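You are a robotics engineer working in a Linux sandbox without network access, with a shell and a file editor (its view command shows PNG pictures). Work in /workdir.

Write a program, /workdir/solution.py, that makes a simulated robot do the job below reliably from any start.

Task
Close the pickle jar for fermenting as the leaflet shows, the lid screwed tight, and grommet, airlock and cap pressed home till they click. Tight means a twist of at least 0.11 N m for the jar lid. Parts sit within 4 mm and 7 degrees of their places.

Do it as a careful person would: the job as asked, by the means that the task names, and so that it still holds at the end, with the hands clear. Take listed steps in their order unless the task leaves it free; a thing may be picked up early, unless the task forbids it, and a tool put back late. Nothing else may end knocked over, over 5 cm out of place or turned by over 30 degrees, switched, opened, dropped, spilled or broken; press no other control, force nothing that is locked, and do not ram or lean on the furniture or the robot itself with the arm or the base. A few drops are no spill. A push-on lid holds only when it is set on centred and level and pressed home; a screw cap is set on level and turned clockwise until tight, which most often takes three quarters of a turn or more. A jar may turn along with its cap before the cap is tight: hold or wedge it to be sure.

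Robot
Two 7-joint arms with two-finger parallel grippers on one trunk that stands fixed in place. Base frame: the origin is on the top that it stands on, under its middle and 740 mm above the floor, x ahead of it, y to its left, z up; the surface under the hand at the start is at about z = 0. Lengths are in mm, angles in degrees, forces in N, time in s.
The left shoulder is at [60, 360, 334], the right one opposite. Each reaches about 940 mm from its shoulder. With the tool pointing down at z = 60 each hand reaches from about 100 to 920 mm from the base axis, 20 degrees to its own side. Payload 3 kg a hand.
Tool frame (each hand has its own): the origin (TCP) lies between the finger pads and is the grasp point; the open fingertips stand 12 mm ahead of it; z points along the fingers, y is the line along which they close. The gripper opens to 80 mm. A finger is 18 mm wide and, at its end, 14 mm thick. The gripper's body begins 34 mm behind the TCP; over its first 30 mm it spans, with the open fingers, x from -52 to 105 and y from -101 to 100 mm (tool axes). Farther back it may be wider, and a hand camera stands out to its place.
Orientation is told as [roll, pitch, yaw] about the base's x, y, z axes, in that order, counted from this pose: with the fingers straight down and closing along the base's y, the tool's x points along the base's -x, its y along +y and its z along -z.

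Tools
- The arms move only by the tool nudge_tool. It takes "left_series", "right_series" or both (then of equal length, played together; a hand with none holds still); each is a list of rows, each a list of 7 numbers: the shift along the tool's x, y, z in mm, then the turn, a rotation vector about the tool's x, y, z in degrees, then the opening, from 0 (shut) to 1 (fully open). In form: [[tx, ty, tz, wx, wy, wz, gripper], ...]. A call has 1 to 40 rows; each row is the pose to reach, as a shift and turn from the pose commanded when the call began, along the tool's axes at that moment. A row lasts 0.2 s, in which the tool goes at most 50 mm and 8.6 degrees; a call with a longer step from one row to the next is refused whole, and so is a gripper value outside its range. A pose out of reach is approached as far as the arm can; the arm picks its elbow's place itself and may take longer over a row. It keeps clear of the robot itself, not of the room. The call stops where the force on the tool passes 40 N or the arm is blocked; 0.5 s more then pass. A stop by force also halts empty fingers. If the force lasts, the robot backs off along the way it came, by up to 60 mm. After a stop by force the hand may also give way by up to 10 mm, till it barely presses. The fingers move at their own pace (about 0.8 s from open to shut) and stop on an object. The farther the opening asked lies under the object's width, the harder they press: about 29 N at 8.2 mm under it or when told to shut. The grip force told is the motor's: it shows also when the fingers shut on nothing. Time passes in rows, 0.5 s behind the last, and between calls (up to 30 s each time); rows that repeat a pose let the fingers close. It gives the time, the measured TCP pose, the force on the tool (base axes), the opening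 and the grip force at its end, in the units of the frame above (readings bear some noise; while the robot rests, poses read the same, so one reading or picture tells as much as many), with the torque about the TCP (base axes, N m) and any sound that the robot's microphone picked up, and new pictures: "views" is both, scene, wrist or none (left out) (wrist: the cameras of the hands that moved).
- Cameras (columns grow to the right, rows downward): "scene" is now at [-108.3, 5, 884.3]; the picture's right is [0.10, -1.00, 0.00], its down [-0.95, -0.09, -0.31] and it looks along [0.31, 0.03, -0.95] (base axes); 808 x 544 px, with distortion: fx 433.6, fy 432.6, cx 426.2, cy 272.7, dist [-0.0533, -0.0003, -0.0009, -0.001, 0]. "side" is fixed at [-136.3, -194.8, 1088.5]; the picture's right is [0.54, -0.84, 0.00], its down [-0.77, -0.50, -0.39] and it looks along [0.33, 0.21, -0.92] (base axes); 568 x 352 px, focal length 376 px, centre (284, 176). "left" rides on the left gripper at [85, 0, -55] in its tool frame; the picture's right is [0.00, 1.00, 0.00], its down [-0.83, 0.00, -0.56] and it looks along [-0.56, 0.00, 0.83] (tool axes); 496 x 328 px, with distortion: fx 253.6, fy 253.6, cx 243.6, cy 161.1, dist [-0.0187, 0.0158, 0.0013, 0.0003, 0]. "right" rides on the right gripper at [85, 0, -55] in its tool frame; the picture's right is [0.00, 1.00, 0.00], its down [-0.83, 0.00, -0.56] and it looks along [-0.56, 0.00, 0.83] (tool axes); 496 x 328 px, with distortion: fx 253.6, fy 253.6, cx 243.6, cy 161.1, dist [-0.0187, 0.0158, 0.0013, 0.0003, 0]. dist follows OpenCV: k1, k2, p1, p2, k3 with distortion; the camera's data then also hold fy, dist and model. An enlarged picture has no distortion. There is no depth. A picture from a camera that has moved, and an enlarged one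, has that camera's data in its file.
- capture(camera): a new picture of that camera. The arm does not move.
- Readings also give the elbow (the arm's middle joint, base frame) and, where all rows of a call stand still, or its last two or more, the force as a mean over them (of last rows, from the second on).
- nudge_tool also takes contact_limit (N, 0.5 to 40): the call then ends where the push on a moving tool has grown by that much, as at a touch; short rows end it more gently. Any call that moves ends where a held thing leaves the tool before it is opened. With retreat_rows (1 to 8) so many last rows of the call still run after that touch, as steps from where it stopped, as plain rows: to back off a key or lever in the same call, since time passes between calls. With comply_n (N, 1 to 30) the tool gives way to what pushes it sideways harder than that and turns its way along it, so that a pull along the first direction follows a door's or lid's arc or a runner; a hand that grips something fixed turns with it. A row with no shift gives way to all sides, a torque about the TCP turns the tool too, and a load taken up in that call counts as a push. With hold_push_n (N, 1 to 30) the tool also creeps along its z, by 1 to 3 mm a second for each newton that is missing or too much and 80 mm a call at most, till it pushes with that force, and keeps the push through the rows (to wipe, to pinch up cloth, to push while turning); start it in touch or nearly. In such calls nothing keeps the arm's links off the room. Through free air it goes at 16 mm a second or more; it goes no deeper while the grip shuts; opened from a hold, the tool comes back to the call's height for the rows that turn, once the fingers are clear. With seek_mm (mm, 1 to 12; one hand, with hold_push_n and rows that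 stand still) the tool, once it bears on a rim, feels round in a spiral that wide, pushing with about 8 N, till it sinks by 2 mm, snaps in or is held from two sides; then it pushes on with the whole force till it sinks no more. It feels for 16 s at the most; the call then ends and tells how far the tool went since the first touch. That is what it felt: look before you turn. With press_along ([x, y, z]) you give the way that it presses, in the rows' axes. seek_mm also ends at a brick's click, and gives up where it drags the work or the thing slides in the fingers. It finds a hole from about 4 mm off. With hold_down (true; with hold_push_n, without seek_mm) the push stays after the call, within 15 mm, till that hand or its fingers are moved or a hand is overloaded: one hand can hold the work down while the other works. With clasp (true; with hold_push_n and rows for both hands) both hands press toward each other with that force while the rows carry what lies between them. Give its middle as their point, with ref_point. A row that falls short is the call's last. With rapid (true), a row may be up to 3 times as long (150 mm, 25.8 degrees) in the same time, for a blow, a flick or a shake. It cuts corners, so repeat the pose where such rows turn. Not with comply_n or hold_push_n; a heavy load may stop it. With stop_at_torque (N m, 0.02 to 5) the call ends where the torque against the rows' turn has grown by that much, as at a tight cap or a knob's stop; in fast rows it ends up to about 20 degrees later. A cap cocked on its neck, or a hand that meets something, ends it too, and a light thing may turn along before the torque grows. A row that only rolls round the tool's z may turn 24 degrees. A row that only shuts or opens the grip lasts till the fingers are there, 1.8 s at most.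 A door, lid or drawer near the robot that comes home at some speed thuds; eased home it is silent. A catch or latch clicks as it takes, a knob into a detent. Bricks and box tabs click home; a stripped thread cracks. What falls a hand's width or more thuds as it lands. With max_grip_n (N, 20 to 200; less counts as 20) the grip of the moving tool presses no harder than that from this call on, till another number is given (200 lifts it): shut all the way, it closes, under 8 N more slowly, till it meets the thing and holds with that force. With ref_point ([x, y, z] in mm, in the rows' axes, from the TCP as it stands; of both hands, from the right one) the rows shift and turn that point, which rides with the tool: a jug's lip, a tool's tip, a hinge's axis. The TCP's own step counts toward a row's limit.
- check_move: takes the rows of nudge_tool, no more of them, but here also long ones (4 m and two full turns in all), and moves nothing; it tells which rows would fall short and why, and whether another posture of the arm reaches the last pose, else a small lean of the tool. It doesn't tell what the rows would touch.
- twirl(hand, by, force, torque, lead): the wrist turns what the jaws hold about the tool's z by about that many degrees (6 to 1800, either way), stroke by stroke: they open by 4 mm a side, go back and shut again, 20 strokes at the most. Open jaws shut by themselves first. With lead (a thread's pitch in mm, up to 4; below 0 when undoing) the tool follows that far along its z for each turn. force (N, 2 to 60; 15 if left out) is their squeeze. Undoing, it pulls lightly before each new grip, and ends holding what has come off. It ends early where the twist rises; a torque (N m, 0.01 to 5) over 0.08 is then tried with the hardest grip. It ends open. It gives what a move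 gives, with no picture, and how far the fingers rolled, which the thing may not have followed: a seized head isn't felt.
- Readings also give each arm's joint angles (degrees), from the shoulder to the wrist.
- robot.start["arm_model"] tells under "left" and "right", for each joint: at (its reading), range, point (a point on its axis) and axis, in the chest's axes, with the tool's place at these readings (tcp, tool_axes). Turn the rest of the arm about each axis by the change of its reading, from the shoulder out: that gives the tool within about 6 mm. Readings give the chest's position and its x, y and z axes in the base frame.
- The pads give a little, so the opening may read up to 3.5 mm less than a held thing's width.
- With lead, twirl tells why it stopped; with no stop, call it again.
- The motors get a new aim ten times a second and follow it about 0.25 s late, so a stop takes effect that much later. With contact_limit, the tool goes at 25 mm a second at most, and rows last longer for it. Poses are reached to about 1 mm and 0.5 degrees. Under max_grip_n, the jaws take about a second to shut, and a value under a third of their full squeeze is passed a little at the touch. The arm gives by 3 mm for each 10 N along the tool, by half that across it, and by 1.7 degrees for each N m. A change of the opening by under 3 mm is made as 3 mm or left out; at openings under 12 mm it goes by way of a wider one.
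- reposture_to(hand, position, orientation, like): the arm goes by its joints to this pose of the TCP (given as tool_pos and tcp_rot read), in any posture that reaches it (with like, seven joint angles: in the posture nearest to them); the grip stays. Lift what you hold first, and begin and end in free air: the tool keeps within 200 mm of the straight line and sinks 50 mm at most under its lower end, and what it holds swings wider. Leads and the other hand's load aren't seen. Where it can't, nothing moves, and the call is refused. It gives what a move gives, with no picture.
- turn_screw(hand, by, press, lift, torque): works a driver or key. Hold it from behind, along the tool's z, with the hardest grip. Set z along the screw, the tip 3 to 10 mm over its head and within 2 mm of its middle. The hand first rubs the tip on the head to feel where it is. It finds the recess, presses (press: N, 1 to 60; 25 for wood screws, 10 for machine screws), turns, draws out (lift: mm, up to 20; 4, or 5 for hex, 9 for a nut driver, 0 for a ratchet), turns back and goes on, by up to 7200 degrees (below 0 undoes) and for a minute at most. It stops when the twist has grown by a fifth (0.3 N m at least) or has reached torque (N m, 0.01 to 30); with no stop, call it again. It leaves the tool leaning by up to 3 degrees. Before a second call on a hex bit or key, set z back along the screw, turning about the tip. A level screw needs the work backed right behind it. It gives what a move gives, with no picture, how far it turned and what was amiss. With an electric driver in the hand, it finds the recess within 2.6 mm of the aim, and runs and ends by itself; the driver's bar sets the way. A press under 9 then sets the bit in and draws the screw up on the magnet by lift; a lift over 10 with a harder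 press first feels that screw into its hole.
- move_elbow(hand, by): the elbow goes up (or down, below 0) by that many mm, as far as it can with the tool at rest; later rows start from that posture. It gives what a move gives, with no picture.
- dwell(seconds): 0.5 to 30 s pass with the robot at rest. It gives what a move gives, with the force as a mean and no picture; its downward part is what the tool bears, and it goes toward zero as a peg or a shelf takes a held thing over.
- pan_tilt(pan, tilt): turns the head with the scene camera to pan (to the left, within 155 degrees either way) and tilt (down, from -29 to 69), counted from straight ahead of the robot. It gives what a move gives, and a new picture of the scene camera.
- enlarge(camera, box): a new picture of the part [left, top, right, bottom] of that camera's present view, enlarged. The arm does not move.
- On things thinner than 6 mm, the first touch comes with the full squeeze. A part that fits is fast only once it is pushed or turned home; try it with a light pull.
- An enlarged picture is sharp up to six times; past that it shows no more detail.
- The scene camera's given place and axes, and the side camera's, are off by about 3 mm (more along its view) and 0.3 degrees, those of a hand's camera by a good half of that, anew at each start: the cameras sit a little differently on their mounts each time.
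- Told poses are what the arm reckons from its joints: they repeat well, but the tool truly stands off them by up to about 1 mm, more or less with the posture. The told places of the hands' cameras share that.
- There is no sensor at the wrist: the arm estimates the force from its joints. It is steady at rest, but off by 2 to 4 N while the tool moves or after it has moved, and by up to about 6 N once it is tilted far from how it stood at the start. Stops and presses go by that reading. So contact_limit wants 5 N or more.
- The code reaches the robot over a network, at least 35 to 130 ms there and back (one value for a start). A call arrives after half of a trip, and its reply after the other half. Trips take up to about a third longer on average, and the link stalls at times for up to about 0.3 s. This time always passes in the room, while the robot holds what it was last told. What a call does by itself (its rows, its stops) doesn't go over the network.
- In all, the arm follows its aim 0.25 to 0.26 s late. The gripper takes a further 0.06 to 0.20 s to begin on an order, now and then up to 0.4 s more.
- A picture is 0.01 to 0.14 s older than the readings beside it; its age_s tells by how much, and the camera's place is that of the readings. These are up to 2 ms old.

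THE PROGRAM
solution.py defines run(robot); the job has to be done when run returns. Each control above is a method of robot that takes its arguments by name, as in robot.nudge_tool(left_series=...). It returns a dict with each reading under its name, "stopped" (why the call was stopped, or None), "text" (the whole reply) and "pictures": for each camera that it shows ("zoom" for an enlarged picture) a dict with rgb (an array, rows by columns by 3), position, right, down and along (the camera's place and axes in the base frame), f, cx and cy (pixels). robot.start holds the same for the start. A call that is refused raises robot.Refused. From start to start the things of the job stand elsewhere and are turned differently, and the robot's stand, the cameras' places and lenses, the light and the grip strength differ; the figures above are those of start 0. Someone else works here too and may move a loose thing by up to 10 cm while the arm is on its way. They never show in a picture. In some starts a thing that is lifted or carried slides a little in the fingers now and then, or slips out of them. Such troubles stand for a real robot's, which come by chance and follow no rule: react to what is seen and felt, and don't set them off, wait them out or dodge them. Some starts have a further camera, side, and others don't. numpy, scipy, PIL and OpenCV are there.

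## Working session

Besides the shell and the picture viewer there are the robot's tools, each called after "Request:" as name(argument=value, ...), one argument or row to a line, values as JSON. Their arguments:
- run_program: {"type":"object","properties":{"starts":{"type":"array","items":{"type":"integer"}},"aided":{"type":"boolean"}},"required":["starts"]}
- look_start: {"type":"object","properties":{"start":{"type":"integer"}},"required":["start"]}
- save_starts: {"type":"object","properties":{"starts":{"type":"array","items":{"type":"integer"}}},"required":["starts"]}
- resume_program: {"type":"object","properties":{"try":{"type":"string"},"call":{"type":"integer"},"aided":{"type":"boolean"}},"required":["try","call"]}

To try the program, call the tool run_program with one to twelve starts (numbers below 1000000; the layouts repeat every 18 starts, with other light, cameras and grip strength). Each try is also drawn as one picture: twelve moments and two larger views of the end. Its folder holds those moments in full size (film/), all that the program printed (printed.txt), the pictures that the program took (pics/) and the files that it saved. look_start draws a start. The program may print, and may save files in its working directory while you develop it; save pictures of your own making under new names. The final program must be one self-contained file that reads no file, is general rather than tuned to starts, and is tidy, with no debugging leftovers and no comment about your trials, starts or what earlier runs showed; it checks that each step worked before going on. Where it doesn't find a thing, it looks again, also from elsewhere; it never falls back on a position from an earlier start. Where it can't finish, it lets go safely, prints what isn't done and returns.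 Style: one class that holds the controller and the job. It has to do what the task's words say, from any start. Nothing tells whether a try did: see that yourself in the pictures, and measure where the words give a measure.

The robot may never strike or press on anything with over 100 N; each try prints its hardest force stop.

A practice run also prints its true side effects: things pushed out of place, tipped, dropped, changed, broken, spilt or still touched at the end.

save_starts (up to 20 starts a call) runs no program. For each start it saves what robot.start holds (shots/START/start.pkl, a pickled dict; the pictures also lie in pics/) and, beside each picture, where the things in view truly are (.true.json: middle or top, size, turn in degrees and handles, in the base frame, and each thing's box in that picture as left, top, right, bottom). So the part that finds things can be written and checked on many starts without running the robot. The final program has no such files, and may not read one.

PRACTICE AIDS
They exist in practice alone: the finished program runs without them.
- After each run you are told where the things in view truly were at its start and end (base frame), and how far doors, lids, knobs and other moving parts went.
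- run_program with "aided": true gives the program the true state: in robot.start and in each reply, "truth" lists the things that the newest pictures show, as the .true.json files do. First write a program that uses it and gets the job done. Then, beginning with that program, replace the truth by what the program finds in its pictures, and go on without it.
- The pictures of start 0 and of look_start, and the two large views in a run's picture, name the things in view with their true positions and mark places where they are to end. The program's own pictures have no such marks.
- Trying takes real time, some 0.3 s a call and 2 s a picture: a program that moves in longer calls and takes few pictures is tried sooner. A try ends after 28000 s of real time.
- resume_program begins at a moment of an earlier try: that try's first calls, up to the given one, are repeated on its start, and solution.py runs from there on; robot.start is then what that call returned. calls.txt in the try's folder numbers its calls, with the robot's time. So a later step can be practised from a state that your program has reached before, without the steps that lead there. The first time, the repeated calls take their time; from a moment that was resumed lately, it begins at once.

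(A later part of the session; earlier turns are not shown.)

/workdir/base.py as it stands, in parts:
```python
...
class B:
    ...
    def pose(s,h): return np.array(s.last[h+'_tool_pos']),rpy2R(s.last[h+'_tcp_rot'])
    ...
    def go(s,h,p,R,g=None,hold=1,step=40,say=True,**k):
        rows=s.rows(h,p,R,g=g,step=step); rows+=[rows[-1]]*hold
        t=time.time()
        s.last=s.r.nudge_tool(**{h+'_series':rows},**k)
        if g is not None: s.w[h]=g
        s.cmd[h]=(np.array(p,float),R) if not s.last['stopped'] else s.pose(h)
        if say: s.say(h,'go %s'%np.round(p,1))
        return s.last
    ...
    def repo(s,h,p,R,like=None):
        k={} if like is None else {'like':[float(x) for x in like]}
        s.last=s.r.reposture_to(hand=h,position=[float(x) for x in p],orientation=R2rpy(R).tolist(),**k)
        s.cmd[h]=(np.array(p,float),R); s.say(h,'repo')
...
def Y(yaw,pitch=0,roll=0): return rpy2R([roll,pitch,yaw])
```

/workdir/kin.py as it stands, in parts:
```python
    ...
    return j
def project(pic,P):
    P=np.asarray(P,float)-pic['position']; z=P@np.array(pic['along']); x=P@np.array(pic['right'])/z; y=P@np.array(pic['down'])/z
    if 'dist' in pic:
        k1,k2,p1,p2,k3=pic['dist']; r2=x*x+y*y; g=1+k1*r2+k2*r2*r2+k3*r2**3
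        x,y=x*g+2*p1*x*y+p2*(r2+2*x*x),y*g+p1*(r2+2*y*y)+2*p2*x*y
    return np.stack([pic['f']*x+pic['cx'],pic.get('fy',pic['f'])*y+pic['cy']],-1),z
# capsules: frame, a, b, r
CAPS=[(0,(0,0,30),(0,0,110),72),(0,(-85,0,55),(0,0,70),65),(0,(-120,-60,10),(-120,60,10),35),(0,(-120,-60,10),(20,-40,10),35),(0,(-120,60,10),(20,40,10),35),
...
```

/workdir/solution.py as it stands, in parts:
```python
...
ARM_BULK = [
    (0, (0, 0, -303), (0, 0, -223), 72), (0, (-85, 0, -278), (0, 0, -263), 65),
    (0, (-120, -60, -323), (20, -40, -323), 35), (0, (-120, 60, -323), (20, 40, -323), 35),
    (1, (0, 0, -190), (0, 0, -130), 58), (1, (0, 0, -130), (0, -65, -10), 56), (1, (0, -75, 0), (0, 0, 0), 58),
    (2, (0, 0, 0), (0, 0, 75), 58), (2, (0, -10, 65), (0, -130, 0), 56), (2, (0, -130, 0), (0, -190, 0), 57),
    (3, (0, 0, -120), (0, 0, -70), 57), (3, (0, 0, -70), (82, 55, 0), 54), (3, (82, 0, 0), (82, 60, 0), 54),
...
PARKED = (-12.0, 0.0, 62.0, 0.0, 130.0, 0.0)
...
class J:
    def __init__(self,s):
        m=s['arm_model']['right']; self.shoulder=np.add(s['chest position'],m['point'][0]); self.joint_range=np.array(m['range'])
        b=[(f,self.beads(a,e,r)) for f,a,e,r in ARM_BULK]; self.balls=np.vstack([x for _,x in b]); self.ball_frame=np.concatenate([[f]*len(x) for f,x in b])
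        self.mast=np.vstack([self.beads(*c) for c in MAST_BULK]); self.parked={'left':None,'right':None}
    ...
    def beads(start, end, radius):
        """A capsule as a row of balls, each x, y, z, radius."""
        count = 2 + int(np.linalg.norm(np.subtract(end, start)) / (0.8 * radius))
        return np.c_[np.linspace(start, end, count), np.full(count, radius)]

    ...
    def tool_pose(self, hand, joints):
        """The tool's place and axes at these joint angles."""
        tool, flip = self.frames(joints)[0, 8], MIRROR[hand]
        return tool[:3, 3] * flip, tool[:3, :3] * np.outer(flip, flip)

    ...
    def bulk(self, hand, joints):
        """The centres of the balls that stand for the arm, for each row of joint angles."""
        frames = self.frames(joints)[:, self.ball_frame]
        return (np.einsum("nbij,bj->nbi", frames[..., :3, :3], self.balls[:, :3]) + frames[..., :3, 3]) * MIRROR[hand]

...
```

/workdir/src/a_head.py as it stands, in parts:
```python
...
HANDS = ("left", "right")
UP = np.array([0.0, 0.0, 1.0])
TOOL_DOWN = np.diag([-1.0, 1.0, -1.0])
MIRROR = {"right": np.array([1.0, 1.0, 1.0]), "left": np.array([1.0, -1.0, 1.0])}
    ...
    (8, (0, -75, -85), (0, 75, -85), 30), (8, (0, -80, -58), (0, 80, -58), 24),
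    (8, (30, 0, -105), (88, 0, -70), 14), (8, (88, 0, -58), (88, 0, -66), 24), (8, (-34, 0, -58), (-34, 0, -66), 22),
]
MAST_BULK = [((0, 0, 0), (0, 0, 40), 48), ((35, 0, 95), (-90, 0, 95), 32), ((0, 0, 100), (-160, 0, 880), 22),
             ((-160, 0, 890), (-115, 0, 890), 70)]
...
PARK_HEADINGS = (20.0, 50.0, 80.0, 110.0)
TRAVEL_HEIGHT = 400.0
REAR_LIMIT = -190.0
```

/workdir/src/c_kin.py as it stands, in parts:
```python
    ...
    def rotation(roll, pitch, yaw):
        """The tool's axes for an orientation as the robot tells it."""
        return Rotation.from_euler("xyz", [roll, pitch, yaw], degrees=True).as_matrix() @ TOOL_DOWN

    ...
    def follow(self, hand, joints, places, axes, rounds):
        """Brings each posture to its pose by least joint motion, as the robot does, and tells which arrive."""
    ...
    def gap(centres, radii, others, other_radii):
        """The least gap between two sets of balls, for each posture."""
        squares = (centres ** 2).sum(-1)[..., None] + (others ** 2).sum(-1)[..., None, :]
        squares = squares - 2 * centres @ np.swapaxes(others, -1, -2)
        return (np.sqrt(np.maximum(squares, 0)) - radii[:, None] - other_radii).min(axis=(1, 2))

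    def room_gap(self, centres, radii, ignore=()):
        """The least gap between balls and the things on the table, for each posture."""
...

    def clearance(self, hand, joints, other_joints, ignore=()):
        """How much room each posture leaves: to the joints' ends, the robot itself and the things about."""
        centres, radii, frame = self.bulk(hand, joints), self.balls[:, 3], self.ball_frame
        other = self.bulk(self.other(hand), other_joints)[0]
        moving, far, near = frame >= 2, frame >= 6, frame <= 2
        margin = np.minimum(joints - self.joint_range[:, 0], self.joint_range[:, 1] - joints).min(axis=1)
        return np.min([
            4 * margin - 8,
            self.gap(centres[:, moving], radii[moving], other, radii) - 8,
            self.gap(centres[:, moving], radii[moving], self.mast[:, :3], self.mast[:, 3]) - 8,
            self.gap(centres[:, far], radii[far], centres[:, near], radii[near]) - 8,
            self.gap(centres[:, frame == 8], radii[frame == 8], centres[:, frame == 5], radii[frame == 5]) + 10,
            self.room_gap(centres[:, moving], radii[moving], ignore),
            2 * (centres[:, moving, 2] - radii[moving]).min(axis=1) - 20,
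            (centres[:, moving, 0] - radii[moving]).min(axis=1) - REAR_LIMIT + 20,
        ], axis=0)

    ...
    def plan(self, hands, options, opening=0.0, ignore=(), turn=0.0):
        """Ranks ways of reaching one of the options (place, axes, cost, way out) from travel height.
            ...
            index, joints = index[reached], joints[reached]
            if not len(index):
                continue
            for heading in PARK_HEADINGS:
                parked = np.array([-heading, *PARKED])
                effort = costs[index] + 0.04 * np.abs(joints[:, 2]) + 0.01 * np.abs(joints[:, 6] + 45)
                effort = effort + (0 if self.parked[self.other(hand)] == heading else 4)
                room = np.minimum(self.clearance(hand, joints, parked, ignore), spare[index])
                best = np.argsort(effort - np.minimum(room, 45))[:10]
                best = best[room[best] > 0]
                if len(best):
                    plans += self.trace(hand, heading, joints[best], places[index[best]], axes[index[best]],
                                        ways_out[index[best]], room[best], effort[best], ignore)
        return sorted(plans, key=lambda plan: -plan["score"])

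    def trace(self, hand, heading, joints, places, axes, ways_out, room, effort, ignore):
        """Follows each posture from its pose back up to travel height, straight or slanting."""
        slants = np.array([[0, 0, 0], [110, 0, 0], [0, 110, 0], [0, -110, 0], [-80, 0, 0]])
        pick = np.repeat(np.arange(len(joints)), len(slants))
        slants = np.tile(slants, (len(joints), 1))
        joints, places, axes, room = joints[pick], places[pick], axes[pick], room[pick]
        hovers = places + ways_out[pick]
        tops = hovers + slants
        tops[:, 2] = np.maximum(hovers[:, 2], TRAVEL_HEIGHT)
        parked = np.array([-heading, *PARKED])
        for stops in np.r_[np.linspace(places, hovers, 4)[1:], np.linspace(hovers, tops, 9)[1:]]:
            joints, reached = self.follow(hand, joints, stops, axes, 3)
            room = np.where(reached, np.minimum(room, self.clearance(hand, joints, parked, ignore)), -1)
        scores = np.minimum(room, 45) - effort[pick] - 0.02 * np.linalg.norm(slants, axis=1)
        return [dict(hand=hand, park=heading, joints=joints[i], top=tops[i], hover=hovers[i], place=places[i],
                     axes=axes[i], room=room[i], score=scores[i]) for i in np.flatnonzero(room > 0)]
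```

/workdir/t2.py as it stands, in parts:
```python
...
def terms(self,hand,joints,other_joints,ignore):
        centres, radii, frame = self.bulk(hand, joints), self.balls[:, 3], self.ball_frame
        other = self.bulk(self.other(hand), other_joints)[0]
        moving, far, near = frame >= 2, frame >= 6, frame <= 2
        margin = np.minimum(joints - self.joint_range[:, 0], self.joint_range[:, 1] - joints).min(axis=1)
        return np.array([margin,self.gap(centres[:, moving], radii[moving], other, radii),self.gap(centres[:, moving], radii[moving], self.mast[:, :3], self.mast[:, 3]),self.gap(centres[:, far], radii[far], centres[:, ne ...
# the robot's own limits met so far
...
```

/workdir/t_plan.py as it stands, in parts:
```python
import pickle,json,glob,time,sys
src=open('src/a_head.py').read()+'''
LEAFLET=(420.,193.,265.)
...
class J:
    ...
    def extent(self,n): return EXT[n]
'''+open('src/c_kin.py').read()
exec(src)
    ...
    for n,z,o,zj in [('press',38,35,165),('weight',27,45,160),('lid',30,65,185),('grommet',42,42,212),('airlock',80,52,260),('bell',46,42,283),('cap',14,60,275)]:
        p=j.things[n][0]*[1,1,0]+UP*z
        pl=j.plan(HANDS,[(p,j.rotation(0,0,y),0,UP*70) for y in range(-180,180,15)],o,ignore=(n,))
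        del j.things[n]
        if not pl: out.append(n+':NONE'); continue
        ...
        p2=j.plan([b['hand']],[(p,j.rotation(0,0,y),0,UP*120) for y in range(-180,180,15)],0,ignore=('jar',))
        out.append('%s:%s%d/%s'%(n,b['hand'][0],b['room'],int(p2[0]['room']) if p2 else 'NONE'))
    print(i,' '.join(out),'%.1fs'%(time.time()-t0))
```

```bash
cd /workdir
python3 - <<'E'
s=open('src/a_head.py').read()
s=s.replace("MAST_BULK =","KEEP_OUT = (34, 14, 22, 20, 20, 20, 20, 20, 20)\nMAST_BULK =").replace("((35, 0, 95), (-90, 0, 95), 32)","((30, 0, 95), (-90, 0, 95), 30)")
open('src/a_head.py','w').write(s)
s=open('src/c_kin.py').read()
s=s.replace("""        margin = np.minimum(joints""","""        padded = radii + np.take(KEEP_OUT, frame)
        margin = np.minimum(joints""")
s=s.replace("other, radii) - 8,","other, padded),").replace("self.mast[:, 3]) - 8,","self.mast[:, 3]),").replace("centres[:, near], radii[near]) - 8,","centres[:, near], padded[near]),")
s=s.replace("radii[frame == 5]) + 10,","radii[frame == 5]) + 15,")
s=s.replace("2 * (centres[:, moving, 2] - radii[moving]).min(axis=1) - 20,","2 * (centres[:, moving, 2] - radii[moving]).min(axis=1) - 12,")
s=s.replace("""        hovers = places + ways_out[pick]
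""","""        lifts, hovers = places + LIFT * UP, places + ways_out[pick]
""").replace("np.r_[np.linspace(places, hovers, 4)[1:],","np.r_[np.linspace(lifts, hovers, 3),")
s=s.replace("np.minimum(room, 45)","np.minimum(room, 30)")
open('src/c_kin.py','w').write(s)
s=open('src/a_head.py').read().replace("TRAVEL_HEIGHT","LIFT = 26.0\nTRAVEL_HEIGHT"); open('src/a_head.py','w').write(s)
s=open('t_plan.py').read()
s=s.replace("""        pl=j.plan(HANDS,[(p,j.rotation(0,0,y),0,UP*70) for y in range(-180,180,15)],o,ignore=(n,))
""","""        for tl in ([0],[-15,15],[-30,30],[45,60]):
            pl=j.plan(HANDS,[(p,j.rotation(0,t,y),abs(t)*.2,35*(UP-j.rotation(0,t,y)[:,2])) for y in range(-180,180,15) for t in tl],o,ignore=(n,))
            if pl and pl[0]['room']>4: break
""").replace("'%s:%s%d/%s'%(n,","'%s:%d%s%d/%s'%(n,np.degrees(np.arcsin(pl[0]['axes'][2,0])).round(),")
open('t_plan.py','w').write(s)
E
python3 t_plan.py
```

```text
118 [ 119.7572298  -698.90009095  763.076465  ] [ -60.         -732.38355455   10.8       ] [ 198.54185004 -300.         1010.076465  ]
0 press:0r32/41 weight:0l17/49 lid:-30r12/44 grommet:0l6/57 airlock:0l37/61 bell:0r34/61 cap:45r2/61 8.6s
1 press:0r29/46 weight:0l18/22 lid:-15r5/49 grommet:0l10/31 airlock:0l31/33 bell:60l3/42 cap:NONE 8.1s
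2 press:0r11/52 weight:0l28/22 lid:NONE grommet:0r9/61 airlock:0l61/33 bell:NONE cap:30l7/39 11.5s
3 press:0r30/33 weight:0l37/20 lid:45l4/23 grommet:0r12/36 airlock:0l63/31 bell:15r6/50 cap:-15l14/37 10.3s
4 press:0r36/45 weight:0l28/58 lid:15r28/47 grommet:0l12/60 airlock:0l48/60 bell:60l3/60 cap:NONE 9.0s
5 press:30r11/NONE weight:0r33/NONE lid:0l31/30 grommet:0r7/NONE airlock:0r19/NONE bell:60r14/NONE cap:0r61/NONE 7.3s
6 press:0r11/61 weight:15l25/36 lid:45l12/29 grommet:0l8/34 airlock:0l53/47 bell:0r37/61 cap:NONE 9.0s
7 press:0r29/64 weight:0l19/44 lid:0r9/64 grommet:0r8/64 airlock:0l52/62 bell:-30r8/64 cap:45r1/64 7.8s
8 press:0r25/61 weight:0l27/42 lid:0r52/61 grommet:-15r6/61 airlock:-30r33/61 bell:0r62/61 cap:0l27/64 9.3s
9 press:0r26/56 weight:-15l9/49 lid:0r10/58 grommet:0r12/60 airlock:0l61/60 bell:0r13/60 cap:NONE 7.1s
10 press:0r29/36 weight:0l22/43 lid:-30r12/38 grommet:0r10/43 airlock:0l62/61 bell:-15r16/62 cap:0l14/62 8.1s
11 press:0r29/37 weight:0l33/32 lid:-15r17/41 grommet:0r9/46 airlock:0l61/53 bell:0r41/58 cap:0l21/58 8.3s
12 press:0r34/54 weight:-15l9/43 lid:0r11/56 grommet:0r7/61 airlock:0l37/61 bell:-15r7/61 cap:0l12/61 7.6s
13 press:0r31/60 weight:0l30/41 lid:-15r7/60 grommet:0l7/49 airlock:0l30/60 bell:0r30/60 cap:-15l28/60 7.6s
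14 press:0r29/46 weight:15l6/33 lid:45l0/36 grommet:0l12/31 airlock:0l33/44 bell:0r27/62 cap:-15l12/49 8.1s
15 press:0r21/29 weight:0l24/41 lid:0r5/32 grommet:0r10/37 airlock:0l35/59 bell:0r36/58 cap:30l4/62 9.1s
16 press:0r30/49 weight:0l9/36 lid:0r6/52 grommet:0l11/44 airlock:0l27/57 bell:0r8/62 cap:-15l7/61 6.6s
17 press:0r32/49 weight:0l10/47 lid:0r20/52 grommet:0r12/56 airlock:0l62/61 bell:0r30/61 cap:0l21/61 7.9s
```

```bash
cd /workdir; cat > e.py <<'E'
import re
def run(robot):
    b=B(robot); j=J(robot.start); j.things={}; j.leaflet=None
    out=[]
    L=np.array([-50,*PARKED]); b.repo('left',*j.tool_pose('left',L),like=L); L=b.last['left_joint angles']
    b.go('right',[380,-100,400],Y(0))
    az=np.radians(-50); u=np.array([np.cos(az),np.sin(az),0])
    for g in (0.7,0.3):
      b.go('right',[380,-100,400],Y(0),g=g,say=False)
      for z in ((15,36,100,200,300) if g==0.7 else (36,)):
        res=[]
        for side,t in [(0,0),(0,-10),(0,-20),(0,-25),(0,-30),(0,-35),(0,-45),(0,-60),(1,0),(1,30),(1,45),(1,60),(1,70)]:
            R=Y(130 if side==0 else -50,t); c=np.array([60,360,z]); a=c+u*260
            rows=[b.rows('right',a,R,n=1)[0],b.rows('right',c,R,n=1)[0]]
            x=robot.check_move(right_series=rows)['text']
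            m=re.search(r'short: row 2 \(row 2: ([^;]*); short by ([\d.]+) mm and ([\d.]+)',x)
            res.append((t,(m[2][:-2]+m[1][-4:]) if m else x[28:70]))
        print(g,z,res)
E
python3 - <<'E'
exec(open('t_plan.py').read().split('exec(src)')[0])
open('solution.py','w').write(open('base.py').read()+src+open('e.py').read())
E
cat > t5.py <<'E'
from t_plan import *
import collections
j=J(pickle.load(open('shots/0/start.pkl','rb')))
cap=np.concatenate([[i]*len(j.beads(a,e,r)) for i,(f,a,e,r) in enumerate(ARM_BULK)])
G=collections.defaultdict(list)
for why,L,q,e,R in pickle.load(open('bound.pkl','rb')):
    if 'body' not in why or np.hypot(e[0]-60,e[1]-360)>np.hypot(e[0],e[1]) : continue
    C=j.bulk('right',q)[0]; r=j.balls[:,3]
    d=np.hypot(np.hypot(C[:,0]-60,C[:,1]-360),np.maximum(C[:,2]-334,0))-r; i=d.argmin(); G[int(cap[i])].append((int(C[i,2]),int(d[i])))
for k in sorted(G): print(k,ARM_BULK[k],' '.join('%d:%d'%x for x in sorted(G[k])))
E
python3 t5.py
```

```text
19 (5, (0, 20, 0), (0, 82, 0), 50) 221:81 239:107
22 (6, (88, 40, 0), (88, -25, 0), 47) 241:64 283:68
24 (8, (0, -75, -85), (0, 75, -85), 30) 96:94 96:99 96:99 96:103 96:103 96:103 96:103 99:99 99:101 99:102 99:103 99:103 99:104 99:104 99:105 110:101 110:102 113:93 113:99 113:99 113:100 113:103 118:99 127:102 130:102 130:103 130:104 130:104 173:98 182:101 184:103 185:100
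25 (8, (0, -80, -58), (0, 80, -58), 24) 64:103 64:103 64:105 64:107 64:107 64:108 64:108 70:102 70:103 70:104 70:105 78:103 78:107 84:104 101:105 101:105 101:106
27 (8, (88, 0, -58), (88, 0, -66), 24) 72:101 72:104 80:101 86:101 92:98 92:99 103:103 103:104 103:104 106:98 106:99 106:100 106:100 106:101 108:92 108:94 108:94 108:95 108:98 122:94 122:97 139:97 139:97
28 (8, (-34, 0, -58), (-34, 0, -66), 22) 72:102 72:103 72:106 72:107 78:104 78:106 78:107 78:109 80:103 86:102 86:106 92:106 109:105 109:105 158:101
```

Request:
run_program(
  starts=[0],
)

```text
start 0: the program ran to its end; ended at 12 s after 82 calls; force stops 0; side effects: none; picture: runs/007_start0/film.png
truly, at the start (base frame, mm): pickle jar middle [163.0, -6.0, 85.0], turned -72.0 degrees; pickle press middle [198.0, 158.0, 20.0], turned -67.0 degrees; stoneware weight middle [103.0, -149.0, 15.0], turned -62.0 degrees; airlock bell middle [226.0, 256.0, 22.0], turned -84.0 degrees; jar lid middle [82.0, 215.0, 17.0], turned -102.0 degrees; rubber grommet middle [239.0, -144.0, 29.0], turned -74.0 degrees; airlock middle [256.0, -204.0, 49.0], turned -74.0 degrees; dust cap middle [-1.0, -196.0, 7.0], turned -63.0 degrees; leaflet middle [444.0, 295.0, 133.0], turned -97.0 degrees; parts block middle [248.0, -175.0, 14.0], turned -74.0 degrees
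truly, at the end (base frame, mm): pickle jar middle [163.0, -6.0, 85.0], turned -72.0 degrees; pickle press middle [198.0, 158.0, 20.0], turned -67.0 degrees; stoneware weight middle [103.0, -149.0, 15.0], turned -62.0 degrees; airlock bell middle [226.0, 256.0, 22.0], turned -84.0 degrees; jar lid middle [82.0, 215.0, 17.0], turned -102.0 degrees; rubber grommet middle [239.0, -144.0, 29.0], turned -74.0 degrees; airlock middle [256.0, -204.0, 49.0], turned -74.0 degrees; dust cap middle [-1.0, -196.0, 7.0], turned -63.0 degrees; parts block middle [248.0, -175.0, 14.0], turned -74.0 degrees
repo left t 3.2 [280.8, 623.8, 763.3] [-0.3, -0.1, 50.0] F [0.6, -0.8, -1.0] M [-0.11, 0.05, -0.07] w 80.0 0.1 q [-49.9, -12.1, -0.3, 62.2, 0.3, 129.9, 0.0]  
go [ 380 -100  400] right t 5.3 [379.5, -99.5, 400.1] [-0.2, 0.0, 0.0] F [1.3, -0.1, 0.4] M [-0.12, 0.06, 0.21] w 80.0 0.0 q [12.5, -28.7, 22.8, 134.9, 11.1, 72.3, 29.3]  
     ["right joints allow a turn about the tool's z of: [120.0, -300.0]"]
0.7 15 [(0, '157body'), (-10, '149body'), (-20, '138body'), (-25, '133body'), (-30, '127body'), (-35, '122body'), (-45, '110body'), (-60, '92body'), (0, '214body'), (30, '165body'), (45, '138body'), (60, '111body'), (70, '92body')]
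0.7 36 [(0, '171 arm'), (-10, '149body'), (-20, '138body'), (-25, '133body'), (-30, '127body'), (-35, '122body'), (-45, '116body'), (-60, '116body'), (0, '214body'), (30, '165body'), (45, '138body'), (60, '116body'), (70, '116body')]
0.7 100 [(0, '194 arm'), (-10, '152 arm'), (-20, '114 arm'), (-25, '115body'), (-30, '116 arm'), (-35, '115body'), (-45, '116body'), (-60, '116body'), (0, '200body'), (30, '126 arm'), (45, '119body'), (60, '116body'), (70, '116body')]
0.7 200 [(0, '198 arm'), (-10, '172 arm'), (-20, '148 arm'), (-25, '138 arm'), (-30, '131 arm'), (-35, '122 arm'), (-45, '103 arm'), (-60, '74 arm'), (0, '196 arm'), (30, '202 arm'), (45, '176 arm'), (60, '145 arm'), (70, '123 arm')]
0.7 300 [(0, '206 arm'), (-10, '196 arm'), (-20, '187 arm'), (-25, '181 arm'), (-30, '175 arm'), (-35, '169 arm'), (-45, '157 arm'), (-60, '144 arm'), (0, '261 arm'), (30, '202 arm'), (45, '169 arm'), (60, '144 arm'), (70, '146 arm')]
0.3 36 [(0, '171 arm'), (-10, '149body'), (-20, '138body'), (-25, '133body'), (-30, '127body'), (-35, '122body'), (-45, '119body'), (-60, '119body'), (0, '214body'), (30, '165body'), (45, '138body'), (60, '119body'), (70, '119body')]
```

```bash
cd /workdir
python3 - <<'E'
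s=open('src/a_head.py').read()
s=s.replace("""    (8, (30, 0, -105), (88, 0, -70), 14), (8, (88, 0, -58), (88, 0, -66), 24), (8, (-34, 0, -58), (-34, 0, -66), 22),
""","""    (8, (30, 0, -100), (90, 0, -68), 13), (8, (102, -8, -68), (102, 8, -68), 7), (8, (95, -8, -55), (95, 8, -55), 7),
    (8, (82, -8, -63), (82, 8, -63), 7), (8, (-45, -9, -49), (-45, 9, -49), 7), (8, (-31, -7, -45), (-31, 7, -45), 10),
    (8, (-33, -4, -63), (-33, 4, -63), 13),
""").replace("KEEP_OUT = (34, 14,","FOOT_KEEP_OUT = (105.0, 190.0)\nKEEP_OUT = (10, 14,")
open('src/a_head.py','w').write(s)
s=open('src/c_kin.py').read()
a=s.index("    def clearance"); b=s.index("    def trace")
s=s[:a]+'''    def fixed_gap(self, centres, radii, ignore):
        """The least gap between balls and all that stands still: the arms' feet, the mast and the things."""
        feet = np.hypot(centres[..., 0] - self.shoulder[0], np.abs(centres[..., 1]) + self.shoulder[1])
        feet = np.hypot(np.maximum(feet - FOOT_KEEP_OUT[0], 0), np.maximum(centres[..., 2] - FOOT_KEEP_OUT[1], 0))
        return np.min([(feet - radii).min(axis=1) * 2, self.gap(centres, radii, self.mast[:, :3], self.mast[:, 3]),
                       self.room_gap(centres, radii, ignore)], axis=0)

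    def clearance(self, hand, joints, other_joints, ignore=()):
        """How much room each posture leaves: to the joints' ends, the robot itself and the things about."""
        centres, radii, frame = self.bulk(hand, joints), self.balls[:, 3], self.ball_frame
        other = self.bulk(self.other(hand), other_joints)[0]
        moving, far, near = frame >= 3, frame >= 6, frame <= 2
        padded = radii + np.take(KEEP_OUT, frame)
        margin = np.minimum(joints - self.joint_range[:, 0], self.joint_range[:, 1] - joints).min(axis=1)
        return np.min([
            4 * margin - 8,
            self.gap(centres[:, moving], radii[moving], other, padded),
            self.gap(centres[:, far], radii[far], centres[:, near], padded[near]),
            self.gap(centres[:, frame == 8], radii[frame == 8], centres[:, frame == 5], radii[frame == 5]) + 15,
            self.fixed_gap(centres[:, moving], radii[moving], ignore),
            2 * (centres[:, moving, 2] - radii[moving]).min(axis=1) - 6,
            (centres[:, moving, 0] - radii[moving]).min(axis=1) - REAR_LIMIT + 20,
        ], axis=0)

    def hand_gap(self, places, axes, opening, ignore):
        """The room that the hand alone, with its fingers so far open, has at each pose."""
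        fingers = [[x, side * (opening / 2 + 7 + flare), z, 7]
                   for side in (-1, 1) for x in (-3, 3) for z, flare in ((6, 0), (-8, 1), (-22, 8))]
        balls = np.r_[self.balls[self.ball_frame == 8], fingers]
        centres = places[:, None] + np.einsum("nij,bj->nbi", axes, balls[:, :3])
        above_table = (centres[..., 2] - balls[:, 3])[:, :-len(fingers)].min(axis=1)
        return np.minimum(self.fixed_gap(centres, balls[:, 3], ignore), 2 * above_table - 6)

    def postures(self, hand, places, axes):
        """Several postures for each pose, with the elbow in different places, and the pose that each reaches."""
        swivels = np.arange(-90, 91, 30)
        index = np.repeat(np.arange(len(places)), len(swivels))
        reach = places[index] * MIRROR[hand] - self.shoulder
        bearing = np.degrees(np.arctan2(reach[:, 1], reach[:, 0]))
        yaw = np.degrees(np.arctan2(-axes[index, 0, 1], axes[index, 1, 1])) * MIRROR[hand][1]
        joints = np.tile([0.0, 25, 0, 125, 0, 30, 0], (len(index), 1))
        joints[:, 2] = np.tile(swivels, len(places))
        joints[:, 0], joints[:, 4], joints[:, 6] = bearing - joints[:, 2], -joints[:, 2] / 2, bearing - yaw
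        joints, reached = self.follow(hand, joints, places[index], axes[index], 25)
        middle = self.joint_range.mean(axis=1)
        joints = (joints - middle + 180) % 360 - 180 + middle
        reached &= ((joints > self.joint_range[:, 0]) & (joints < self.joint_range[:, 1])).all(axis=1)
        return joints[reached], index[reached]

    def plan(self, hands, options, opening=0.0, ignore=(), wrist_spare=0.0):
        """Ranks ways of reaching one of the options (place, axes, cost, way out) from travel height.

        Each plan names the hand, its posture at the top of the approach and how the other arm is parked.
        """
        places, axes, costs, ways_out = (np.array(column) for column in zip(*options))
        spare = self.hand_gap(places, axes, opening, ignore)
        usable = np.argsort(costs - np.minimum(spare, AMPLE))[:min(150, (spare > 0).sum())]
        plans = []
        for hand in hands if len(usable) else ():
            joints, index = self.postures(hand, places[usable], axes[usable])
            wrist = np.abs(joints[:, 6] - self.joint_range[6].mean())
            joints, index, wrist = (a[wrist < 160 - wrist_spare] for a in (joints, usable[index], wrist))
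            for heading in PARK_HEADINGS if len(index) else ():
                effort = costs[index] + 0.03 * np.abs(joints[:, 4]) + 0.01 * wrist
                effort = effort + (0 if self.parked[self.other(hand)] == heading else 3)
                room = np.minimum(self.clearance(hand, joints, np.array([-heading, *PARKED]), ignore), spare[index])
                best = np.argsort(effort - np.minimum(room, AMPLE) + 100 * (room <= 0))[:min(14, (room > 0).sum())]
                if len(best):
                    plans += self.trace(hand, heading, joints[best], places[index[best]], axes[index[best]],
                                        ways_out[index[best]], room[best], effort[best], ignore)
        return sorted(plans, key=lambda plan: -plan["score"])

'''+s[b:]
s=s.replace("np.minimum(room, 30)","np.minimum(room, AMPLE)")
open('src/c_kin.py','w').write(s)
s=open('src/a_head.py').read().replace("LIFT =","AMPLE = 25.0\nLIFT ="); open('src/a_head.py','w').write(s)
s=open('t_plan.py').read()
a=s.index("        for tl in"); b=s.index("        del j.things")
s=s[:a]+'''        for tl,offs in (([0],[0]),([-15,15],[0]),([-24,-32,30,45,55],[0,4,8])):
            O=[]
            for y in range(-180,180,10):
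                for t in tl:
                    R=j.rotation(0,t,y); hz=R[:,2]*[1,1,0]; hz/=np.linalg.norm(hz)+1e-9
                    for of in offs: O.append((p-hz*of+UP*(4 if n=='cap' and t else 0),R,abs(t)*.1+of,35*(UP-R[:,2])))
            pl=j.plan(HANDS,O,o,ignore=(n,))
            if pl and pl[0]['room']>4: break
'''+s[b:]
s=s.replace("np.degrees(np.arcsin(pl[0]['axes'][2,0])).round(),","np.degrees(np.arcsin(pl[0]['axes'][2,0])).round(),np.linalg.norm((b['place']-p0)[:2]).round(),").replace("'%s:%d%s","'%s:%d,%d%s").replace("p=j.things[n][0]*[1,1,0]+UP*z","p0=p=j.things[n][0]*[1,1,0]+UP*z")
open('t_plan.py','w').write(s)
E
python3 t_plan.py
```

```text
136 [ 119.7572298  -698.90009095  763.076465  ] [ -60.         -744.77927343   10.8       ] [ 198.54185004 -300.         1010.076465  ]
0 press:0,0r32/41 weight:0,0l16/49 lid:-15,0r7/44 grommet:0,0l13/57 airlock:0,0l25/61 bell:0,0r34/61 cap:0,0l4/61 11.9s
1 press:0,0r26/46 weight:0,0l18/21 lid:-15,0r9/49 grommet:0,0l15/29 airlock:0,0l34/33 bell:-32,8r11/62 cap:-32,4l6/39 12.6s
2 press:0,0r17/52 weight:0,0l28/21 lid:15,0r4/56 grommet:0,0r16/61 airlock:0,0r45/61 bell:NONE cap:-32,0l8/39 16.3s
3 press:0,0r27/26 weight:0,0l37/19 lid:0,0r7/30 grommet:0,0r15/36 airlock:0,0l61/31 bell:0,0r9/50 cap:0,0l12/37 13.0s
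4 press:0,0r30/45 weight:0,0l24/58 lid:0,0r19/47 grommet:0,0l14/60 airlock:0,0l26/60 bell:55,8l11/60 cap:-32,4l8/60 11.0s
5 press:-32,0r17/NONE weight:0,0l61/30 lid:0,0l13/30 grommet:0,0r15/NONE airlock:0,0r31/NONE bell:55,0r22/NONE cap:0,0r61/NONE 9.0s
6 press:0,0r25/61 weight:0,0l12/26 lid:0,0r4/61 grommet:0,0l15/34 airlock:0,0l53/47 bell:0,0r28/61 cap:-24,0l21/52 9.8s
7 press:0,0r24/64 weight:0,0l18/44 lid:0,0r19/64 grommet:0,0r13/64 airlock:0,0l52/62 bell:-32,0r25/64 cap:45,0r5/64 10.7s
8 press:0,0r31/61 weight:0,0l25/42 lid:0,0r52/61 grommet:-15,0r8/61 airlock:-15,0r9/61 bell:0,0r61/61 cap:0,0l27/64 9.4s
9 press:0,0r26/56 weight:-15,0l21/49 lid:0,0r20/58 grommet:0,0r15/60 airlock:0,0r38/60 bell:0,0r18/60 cap:-32,8l8/60 7.8s
10 press:0,0r29/36 weight:0,0l24/43 lid:-32,0r21/38 grommet:0,0r16/43 airlock:0,0l61/61 bell:-15,0r34/62 cap:0,0l15/62 11.1s
11 press:0,0r29/37 weight:0,0l28/32 lid:0,0r7/41 grommet:0,0r15/46 airlock:0,0r34/54 bell:0,0r20/58 cap:0,0l21/58 12.9s
12 press:0,0r34/54 weight:-15,0l12/43 lid:0,0r23/56 grommet:0,0r13/61 airlock:0,0r27/61 bell:-15,0r18/61 cap:0,0l24/61 13.9s
13 press:0,0r30/60 weight:0,0l30/41 lid:-15,0r15/60 grommet:0,0l15/49 airlock:0,0l32/60 bell:0,0r27/60 cap:-15,0l42/60 12.6s
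14 press:0,0r29/46 weight:-15,0l11/26 lid:55,0l9/26 grommet:0,0l15/31 airlock:0,0l26/44 bell:0,0r28/62 cap:-15,0l22/49 14.0s
15 press:0,0r23/29 weight:0,0l25/41 lid:0,0r20/32 grommet:0,0r10/37 airlock:0,0l35/59 bell:0,0r29/58 cap:0,0l5/62 12.1s
16 press:0,0r44/49 weight:0,0l25/36 lid:0,0r10/52 grommet:0,0l15/44 airlock:0,0l34/57 bell:0,0r8/62 cap:-15,0l16/61 9.5s
17 press:0,0r27/49 weight:0,0l14/47 lid:0,0r18/52 grommet:0,0r15/56 airlock:0,0l61/61 bell:0,0r26/61 cap:0,0l30/61 14.7s
```

```bash
cd /workdir; cat > src/b_init.py <<'E'


class Trouble(Exception):
    """A step that did not work; the message says why."""


class PickleJarRobot:
    """The controller of both arms and the job."""

    def __init__(self, robot):
        self.robot = robot
        self.reading = robot.start
        model = robot.start["arm_model"]["right"]
        self.shoulder = np.add(robot.start["chest position"], model["point"][0])
        self.joint_range = np.array(model["range"])
        rows = [(frame, self.beads(start, end, radius)) for frame, start, end, radius in ARM_BULK]
        self.balls = np.vstack([balls for _, balls in rows])
        self.ball_frame = np.concatenate([[frame] * len(balls) for frame, balls in rows])
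        self.mast = np.vstack([self.beads(*capsule) for capsule in MAST_BULK])
        self.parked = dict.fromkeys(HANDS)
        self.opening = dict.fromkeys(HANDS, FULL_OPENING)
        self.way_back = {hand: [] for hand in HANDS}
        self.sounds = []
        self.things = {}
        self.leaflet = None

    @staticmethod
    def other(hand):
        return HANDS[1 - HANDS.index(hand)]
E
cat > src/d_move.py <<'E'

    # ------------------------------------------------------------------ motion

    def call(self, control, **arguments):
        """Runs one of the robot's controls and keeps its readings and what was heard."""
        reply = getattr(self.robot, control)(**arguments)
        if "time" in reply and "left_tool_pos" in reply:
            self.reading = reply
        self.sounds += [line for line in reply["text"].splitlines() if line.startswith("sound")]
        return reply

    def pose(self, hand):
        return np.array(self.reading[hand + "_tool_pos"]), self.rotation(*self.reading[hand + "_tcp_rot"])

    def joints(self, hand):
        return np.array(self.reading[hand + "_joint angles"])

    def row(self, hand, place, axes):
        """The shift and turn, along the tool's axes, that lead from the present pose to this one."""
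        here, present = self.pose(hand)
        return np.r_[present.T @ (place - here), Rotation.from_matrix(present.T @ axes).as_rotvec(degrees=True)]

    def play(self, hand, rows, **options):
        """Plays rows of shift and turn at the present opening and gives the reason for a stop, if any."""
        series = [[*map(float, row), self.opening[hand] / FULL_OPENING] for row in rows]
        return self.call("nudge_tool", **{hand + "_series": series}, **options)["stopped"]

    def glide(self, hand, place, axes, pace=30.0, **options):
        """Goes in a straight line, easing in and out, and gives the reason for a stop, if any."""
        row = self.row(hand, place, axes)
        count = int(min(36, np.ceil(max(np.linalg.norm(row[:3]) / pace, np.linalg.norm(row[3:]) / 7, 1))))
        shares = np.linspace(0, 1, count + 1)[1:] if count < 4 else np.r_[np.arange(0.5, count) / count, 1]
        return self.play(hand, np.outer(shares, row), **options)

    def move(self, hand, place, axes, pace=30.0, within=3.0):
        """Goes to a pose through free air and makes sure that the tool is there."""
        for _ in range(3):
            stopped = self.glide(hand, place, axes, pace)
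            miss = self.row(hand, place, axes)
            if stopped or np.linalg.norm(miss[:3]) > 8:
                raise Trouble(f"the {hand} hand did not get where it should: {stopped or 'out of reach'}")
            if np.linalg.norm(miss[:3]) < within and np.linalg.norm(miss[3:]) < max(within / 2, 0.3):
                break

    def grip(self, hand, opening, force=200):
        """Sets the fingers, waits for them and gives the width that they end at."""
        self.opening[hand] = float(np.clip(opening, 0, FULL_OPENING))
        self.play(hand, np.zeros((1 if opening else 3, 6)), max_grip_n=force)
        return self.reading[hand + "_width"]

    def reposture(self, hand, joints):
        """Swings the arm, high above the table, into this posture."""
        place, axes = self.tool_pose(hand, joints)
        angles = Rotation.from_matrix(axes @ TOOL_DOWN).as_euler("xyz", degrees=True)
        try:
            stopped = self.call("reposture_to", hand=hand, position=place.tolist(), orientation=angles.tolist(),
                                like=np.asarray(joints, float).tolist())["stopped"]
        except self.robot.Refused:
            return False
        if stopped:
            raise Trouble(f"the {hand} arm was stopped on its way: {stopped}")
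        return np.linalg.norm(self.pose(hand)[0] - place) < 10

    def rise(self, hand):
        """Takes the hand back up to travel height by the way that it came."""
        while self.way_back[hand]:
            place, axes = self.way_back[hand][-1]
            if place[2] > self.pose(hand)[0][2] - 2:
                self.move(hand, place, axes, pace=40, within=8)
            self.way_back[hand].pop()
        place, axes = self.pose(hand)
        if place[2] < TRAVEL_HEIGHT - 15:
            self.move(hand, np.r_[place[:2], TRAVEL_HEIGHT], axes, within=8)

    def park(self, hand, heading):
        """Folds an arm up out of the other's way, facing that many degrees outward."""
        if self.parked[hand] != heading:
            self.rise(hand)
            self.parked[hand] = heading if self.reposture(hand, np.array([-heading, *PARKED])) else None
        return self.parked[hand] == heading

    def approach(self, plans):
        """Brings a hand to the top of the first plan whose way down the robot finds clear, and gives that plan."""
        refused = []
        for plan in plans:
            hand = plan["hand"]
            if any(plan["park"] == bad["park"] and np.abs(plan["joints"] - bad["joints"]).max() < 8 for bad in refused):
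                continue
            self.rise(hand)
            if self.park(self.other(hand), plan["park"]):
                self.parked[hand] = None
                if self.reposture(hand, plan["joints"]) and self.reachable(hand, self.waypoints(plan), plan["axes"]):
                    self.way_back[hand] = [(plan["top"], plan["axes"])]
                    return plan
            refused.append(plan)
            if len(refused) == 8:
                break
        return None

    @staticmethod
    def waypoints(plan):
        return [plan["hover"], plan["place"] + LIFT * UP, plan["place"]]

    def reachable(self, hand, places, axes):
        """Whether the robot can take the hand through these places."""
        rows = [[*map(float, self.row(hand, place, axes)), self.opening[hand] / FULL_OPENING] for place in places]
        return "fall short" not in self.call("check_move", **{hand + "_series": rows})["text"]

    def descend(self, hand, place, axes, **options):
        """Moves to a lower pose and notes it for the way back."""
        self.move(hand, place, axes, **options)
        self.way_back[hand].append((np.array(place), axes))
E
sed -i 's/^AMPLE/FULL_OPENING = 80.0\nAMPLE/' src/a_head.py
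cat > devlog.py <<'E'

import pickle, time
class Logged(PickleJarRobot):
    verbose=True
    def call(self, control, **a):
        r=PickleJarRobot.call(self,control,**a)
        h=a.get('hand') or ('left' if 'left_series' in a else 'right')
        ex=[x[:200] for x in r['text'].split('\n') if not x.startswith(('left_','right_','time','chest','head','stops so','every row')) and 'joints allow' not in x]
        if control in('enlarge','capture'): return r
        if control=='check_move':
            if ex: print('   check',ex)
            return r
        o={k:v for k,v in a.items() if k not in('left_series','right_series','hand','position','orientation','like')}
        print('%6.1f %s %s'%(r['time'],control[:5],h[0]),r[h+'_tool_pos'],r[h+'_tcp_rot'],'F',r[h+'_force'],'Mz',r[h+'_moment'][2],'w',r[h+'_width'],r[h+'_grip_force'],o or '',ex or '')
        return r
E
cat > e.py <<'E'
LEAFLET=(420.,193.,265.)
EXT={'jar':(50,170),'press':(35,40),'weight':(33,29),'bell':(11,43),'lid':(45,34),'grommet':(11,19),'airlock':(16,82),'cap':(19,13)}
class X(Logged):
    def extent(s,n): return EXT[n]
    def tell(s,tag):
        r=s.call('capture',camera='scene'); T={t['name'].split()[-1]:t for t in r['truth']}
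        print('TRUTH',tag,{n:(t['centre'],t['foot_top_z'],t['yaw'],t['tilt']) for n,t in T.items() if n in(tag,'jar')}); return T
    def shot(s,h,P,rad,tag):
        pic=s.call('capture',camera=h)['pictures'][h]
        uv,z=project(pic,np.array([P])); u,v=uv[0]; r=max(28,rad*pic['f']/z[0])
        r=s.call('enlarge',camera=h,box=[int(max(0,u-1.5*r)),int(max(0,v-r)),int(min(496,u+1.5*r)),int(min(328,v+r))])
        pickle.dump((r['pictures']['zoom'],{k:v for k,v in s.reading.items() if k!='pictures'},r.get('truth')),open(tag+'.pkl','wb'))
def run(robot):
    j=X(robot); T={t['name'].split()[-1]:t for t in robot.start['truth']}
    j.things={n:(np.array([*t['centre'][:2],t['foot_top_z'][0]]),UP) for n,t in T.items() if n in EXT}
    j.leaflet=(*T['leaflet']['centre'][:2],T['leaflet']['yaw']); J=j.things['jar'][0]
    for n,z,o,zj,rad in [('press',40,35,222,45),('weight',28,45,212,42),('lid',30,65,210,52),('grommet',42,42,230,20),('airlock',84,52,290,40),('bell',46,42,320,30),('cap',14,60,295,28)]:
        print('=====',n); t=j.tell(n).get(n,T[n]); p=np.array([*t['centre'][:2],z])
        pl=j.approach(j.plan(HANDS,[(p,j.rotation(0,0,y),0,70*UP) for y in range(-180,180,10)],o,(n,))); h,R=pl['hand'],pl['axes']
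        j.grip(h,o); j.descend(h,pl['hover'],R); j.shot(h,t['centre'],rad,n+'_table')
        j.descend(h,p+LIFT*UP,R,within=.3); j.move(h,p,R,pace=10); j.grip(h,0,20 if n in('grommet','bell','cap') else 200); j.move(h,p+LIFT*UP,R,pace=8); del j.things[n]
        p=J+UP*zj; pl=j.approach(j.plan([h],[(p,j.rotation(0,0,y),0,80*UP) for y in range(-180,180,15)],0,('jar',),60 if n=='lid' else 0)); R=pl['axes']
        j.descend(h,pl['hover'],R); j.shot(h,j.pose(h)[0]-UP*(z-t['centre'][2]),rad,n+'_held'); j.shot(h,J+UP*{'press':150,'weight':160,'lid':160,'grommet':190,'airlock':195,'bell':255,'cap':260}[n],60 if zj<225 else 28,n+'_target')
        j.descend(h,p,R,within=.3)
        j.glide(h,p-UP*70,R,pace=2,contact_limit=6); j.call('dwell',seconds=.5); j.shot(h,j.pose(h)[0]-UP*15,55,n+'_touch'); j.tell(n)
        if n=='lid':
            j.call('twirl',hand=h,by=720,force=30,torque=.3,lead=3); j.tell(n)
        elif n in('grommet','airlock','cap'):
            for k in range(7):
                j.play(h,[[0,0,1,0,0,0],[0,0,2,0,0,0],[0,0,2,0,0,0],[0,0,2,0,0,0]])
                if abs(j.reading[h+'_force'][2])>28: break
            j.tell(n)
        j.grip(h,j.reading[h+'_width']+12); j.move(h,j.pose(h)[0]+UP*50,j.pose(h)[1]); j.shot(h,j.pose(h)[0]-UP*65,55 if zj<225 else 35,n+'_after'); j.tell(n); j.rise(h)
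E
python3 - <<'E'
k=open('kin.py').read(); pr=k[k.index('def project'):k.index('# capsules')]
open('solution.py','w').write(''.join(open(f).read() for f in ['src/a_head.py','src/b_init.py','src/c_kin.py','src/d_move.py','devlog.py'])+pr+open('e.py').read())
E
```

```text
(no output)
```

Request:
run_program(
  starts=[17],
  aided=true,
)

```text
start 17: the program crashed; ended at 385 s after 296 calls; force stops 0; side effects: none; picture: runs/008_start17/film.png
truly, at the start (base frame, mm): pickle jar middle [178.0, 1.0, 85.0], turned -101.0 degrees; pickle press middle [310.0, 201.0, 20.0], turned -56.0 degrees; stoneware weight middle [105.0, -114.0, 15.0], turned -80.0 degrees; airlock bell middle [259.0, 284.0, 22.0], turned -96.0 degrees; jar lid middle [109.0, 137.0, 17.0], turned -70.0 degrees; rubber grommet middle [343.0, -121.0, 29.0], turned -96.0 degrees; airlock middle [336.0, -183.0, 49.0], turned -96.0 degrees; dust cap middle [114.0, -189.0, 7.0], turned -88.0 degrees; leaflet middle [504.0, 241.0, 133.0], turned -96.0 degrees; parts block middle [339.0, -153.0, 14.0], turned -96.0 degrees
truly, at the end (base frame, mm): pickle jar middle [179.0, 3.0, 85.0], turned 89.0 degrees; pickle press middle [179.0, 0.0, 145.0], turned 124.0 degrees; stoneware weight middle [179.0, 0.0, 142.0], turned 161.0 degrees; airlock bell middle [179.0, 0.0, 240.0], turned -94.0 degrees; jar lid middle [179.0, 3.0, 174.0], turned -110.0 degrees; rubber grommet middle [179.0, 3.0, 193.0], turned -94.0 degrees; airlock middle [179.0, 3.0, 224.0], turned -103.0 degrees; dust cap middle [179.0, 3.0, 261.0], turned -75.0 degrees; parts block middle [339.0, -153.0, 14.0], turned -96.0 degrees
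.6, 1.0, 374.9] [0.0, 0.4, -120.1] F [-1.3, 0.0, -0.4] Mz -0.03 w 36.9 19.2  
 366.8 nudge l [178.0, 1.0, 295.0] [-0.1, -0.1, -120.0] F [-0.4, 1.4, 0.3] Mz 0.02 w 36.9 19.0  
 370.6 nudge l [178.4, 1.0, 270.2] [-0.1, 0.0, -120.0] F [-1.0, 1.1, 1.8] Mz -0.02 w 36.9 18.9 {'contact_limit': 6} ["stopped in row 16 (left hand): the force on the tool changed by as much as was asked; the commanded pose now lies on the row's line, as far along as the tool got"]
 371.6 dwell r [119.5, -698.5, 763.3] [-0.1, 0.0, -80.0] F [0.2, -0.6, -1.8] Mz 0.01 w 33.4 0.0 {'seconds': 0.5} 
TRUTH cap {'jar': ([179.0, 3.0, 85.0], [0.0, 170.0], 89.0, 0), 'cap': ([179.0, 1.0, 262.0], [256.0, 269.0], -78.0, 0)}
 373.1 nudge l [178.5, 0.8, 270.1] [-0.1, -0.1, -120.0] F [-1.0, 1.3, 5.0] Mz -0.03 w 36.8 18.4  
 374.5 nudge l [179.0, 0.2, 269.7] [0.0, -0.1, -120.0] F [-1.2, 2.7, 10.3] Mz -0.03 w 36.8 18.8  
 375.8 nudge l [178.8, -0.4, 269.4] [0.0, -0.1, -120.0] F [-1.0, 3.4, 14.9] Mz -0.07 w 36.8 19.1  
 377.2 nudge l [178.7, -0.7, 269.0] [0.2, -0.2, -120.1] F [-1.3, 2.1, 16.4] Mz -0.03 w 36.8 18.5  
 378.5 nudge l [178.6, -0.8, 268.1] [-0.1, -0.3, -120.1] F [-2.5, 4.4, 20.0] Mz -0.16 w 36.9 19.3  ['heard: snap']
 379.9 nudge l [178.3, -1.0, 267.6] [0.0, -0.4, -120.0] F [-3.2, 4.1, 22.4] Mz -0.12 w 36.9 19.1  
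 381.2 nudge l [178.7, -1.3, 266.7] [0.1, -0.4, -120.1] F [-3.1, 4.7, 26.5] Mz -0.1 w 36.9 19.3  ['heard: snap, pop']
TRUTH cap {'jar': ([179.0, 3.0, 85.0], [0.0, 170.0], 89.0, 0), 'cap': ([179.0, -1.0, 260.0], [253.0, 268.0], -77.0, 2)}
 383.8 nudge l [179.0, -0.9, 267.2] [0.3, -0.4, -120.1] F [-1.7, 1.7, 0.8] Mz -0.07 w 49.0 0.1 {'max_grip_n': 200} 
 384.8 nudge l [177.9, 0.9, 306.0] [0.3, -0.5, -120.1] F [-0.6, -0.5, -0.9] Mz -0.12 w 49.0 0.1  
Traceback (most recent call last):
  File "solution.py", line 412, in run
    j.grip(h,j.reading[h+'_width']+12); j.move(h,j.pose(h)[0]+UP*50,j.pose(h)[1]); j.shot(h,j.pose(h)[0]-UP*65,55 if zj<225 else 35,n+'_after'); j.tell(n); j.rise(h)
                                        ~~~~~~^^^^^^^^^^^^^^^^^^^^^^^^^^^^^^^^^^^
  File "solution.py", line 287, in move
    raise Trouble(f"the {hand} hand did not get where it should: {stopped or 'out of reach'}")
<run_path>.Trouble: the left hand did not get where it should: out of reach
```

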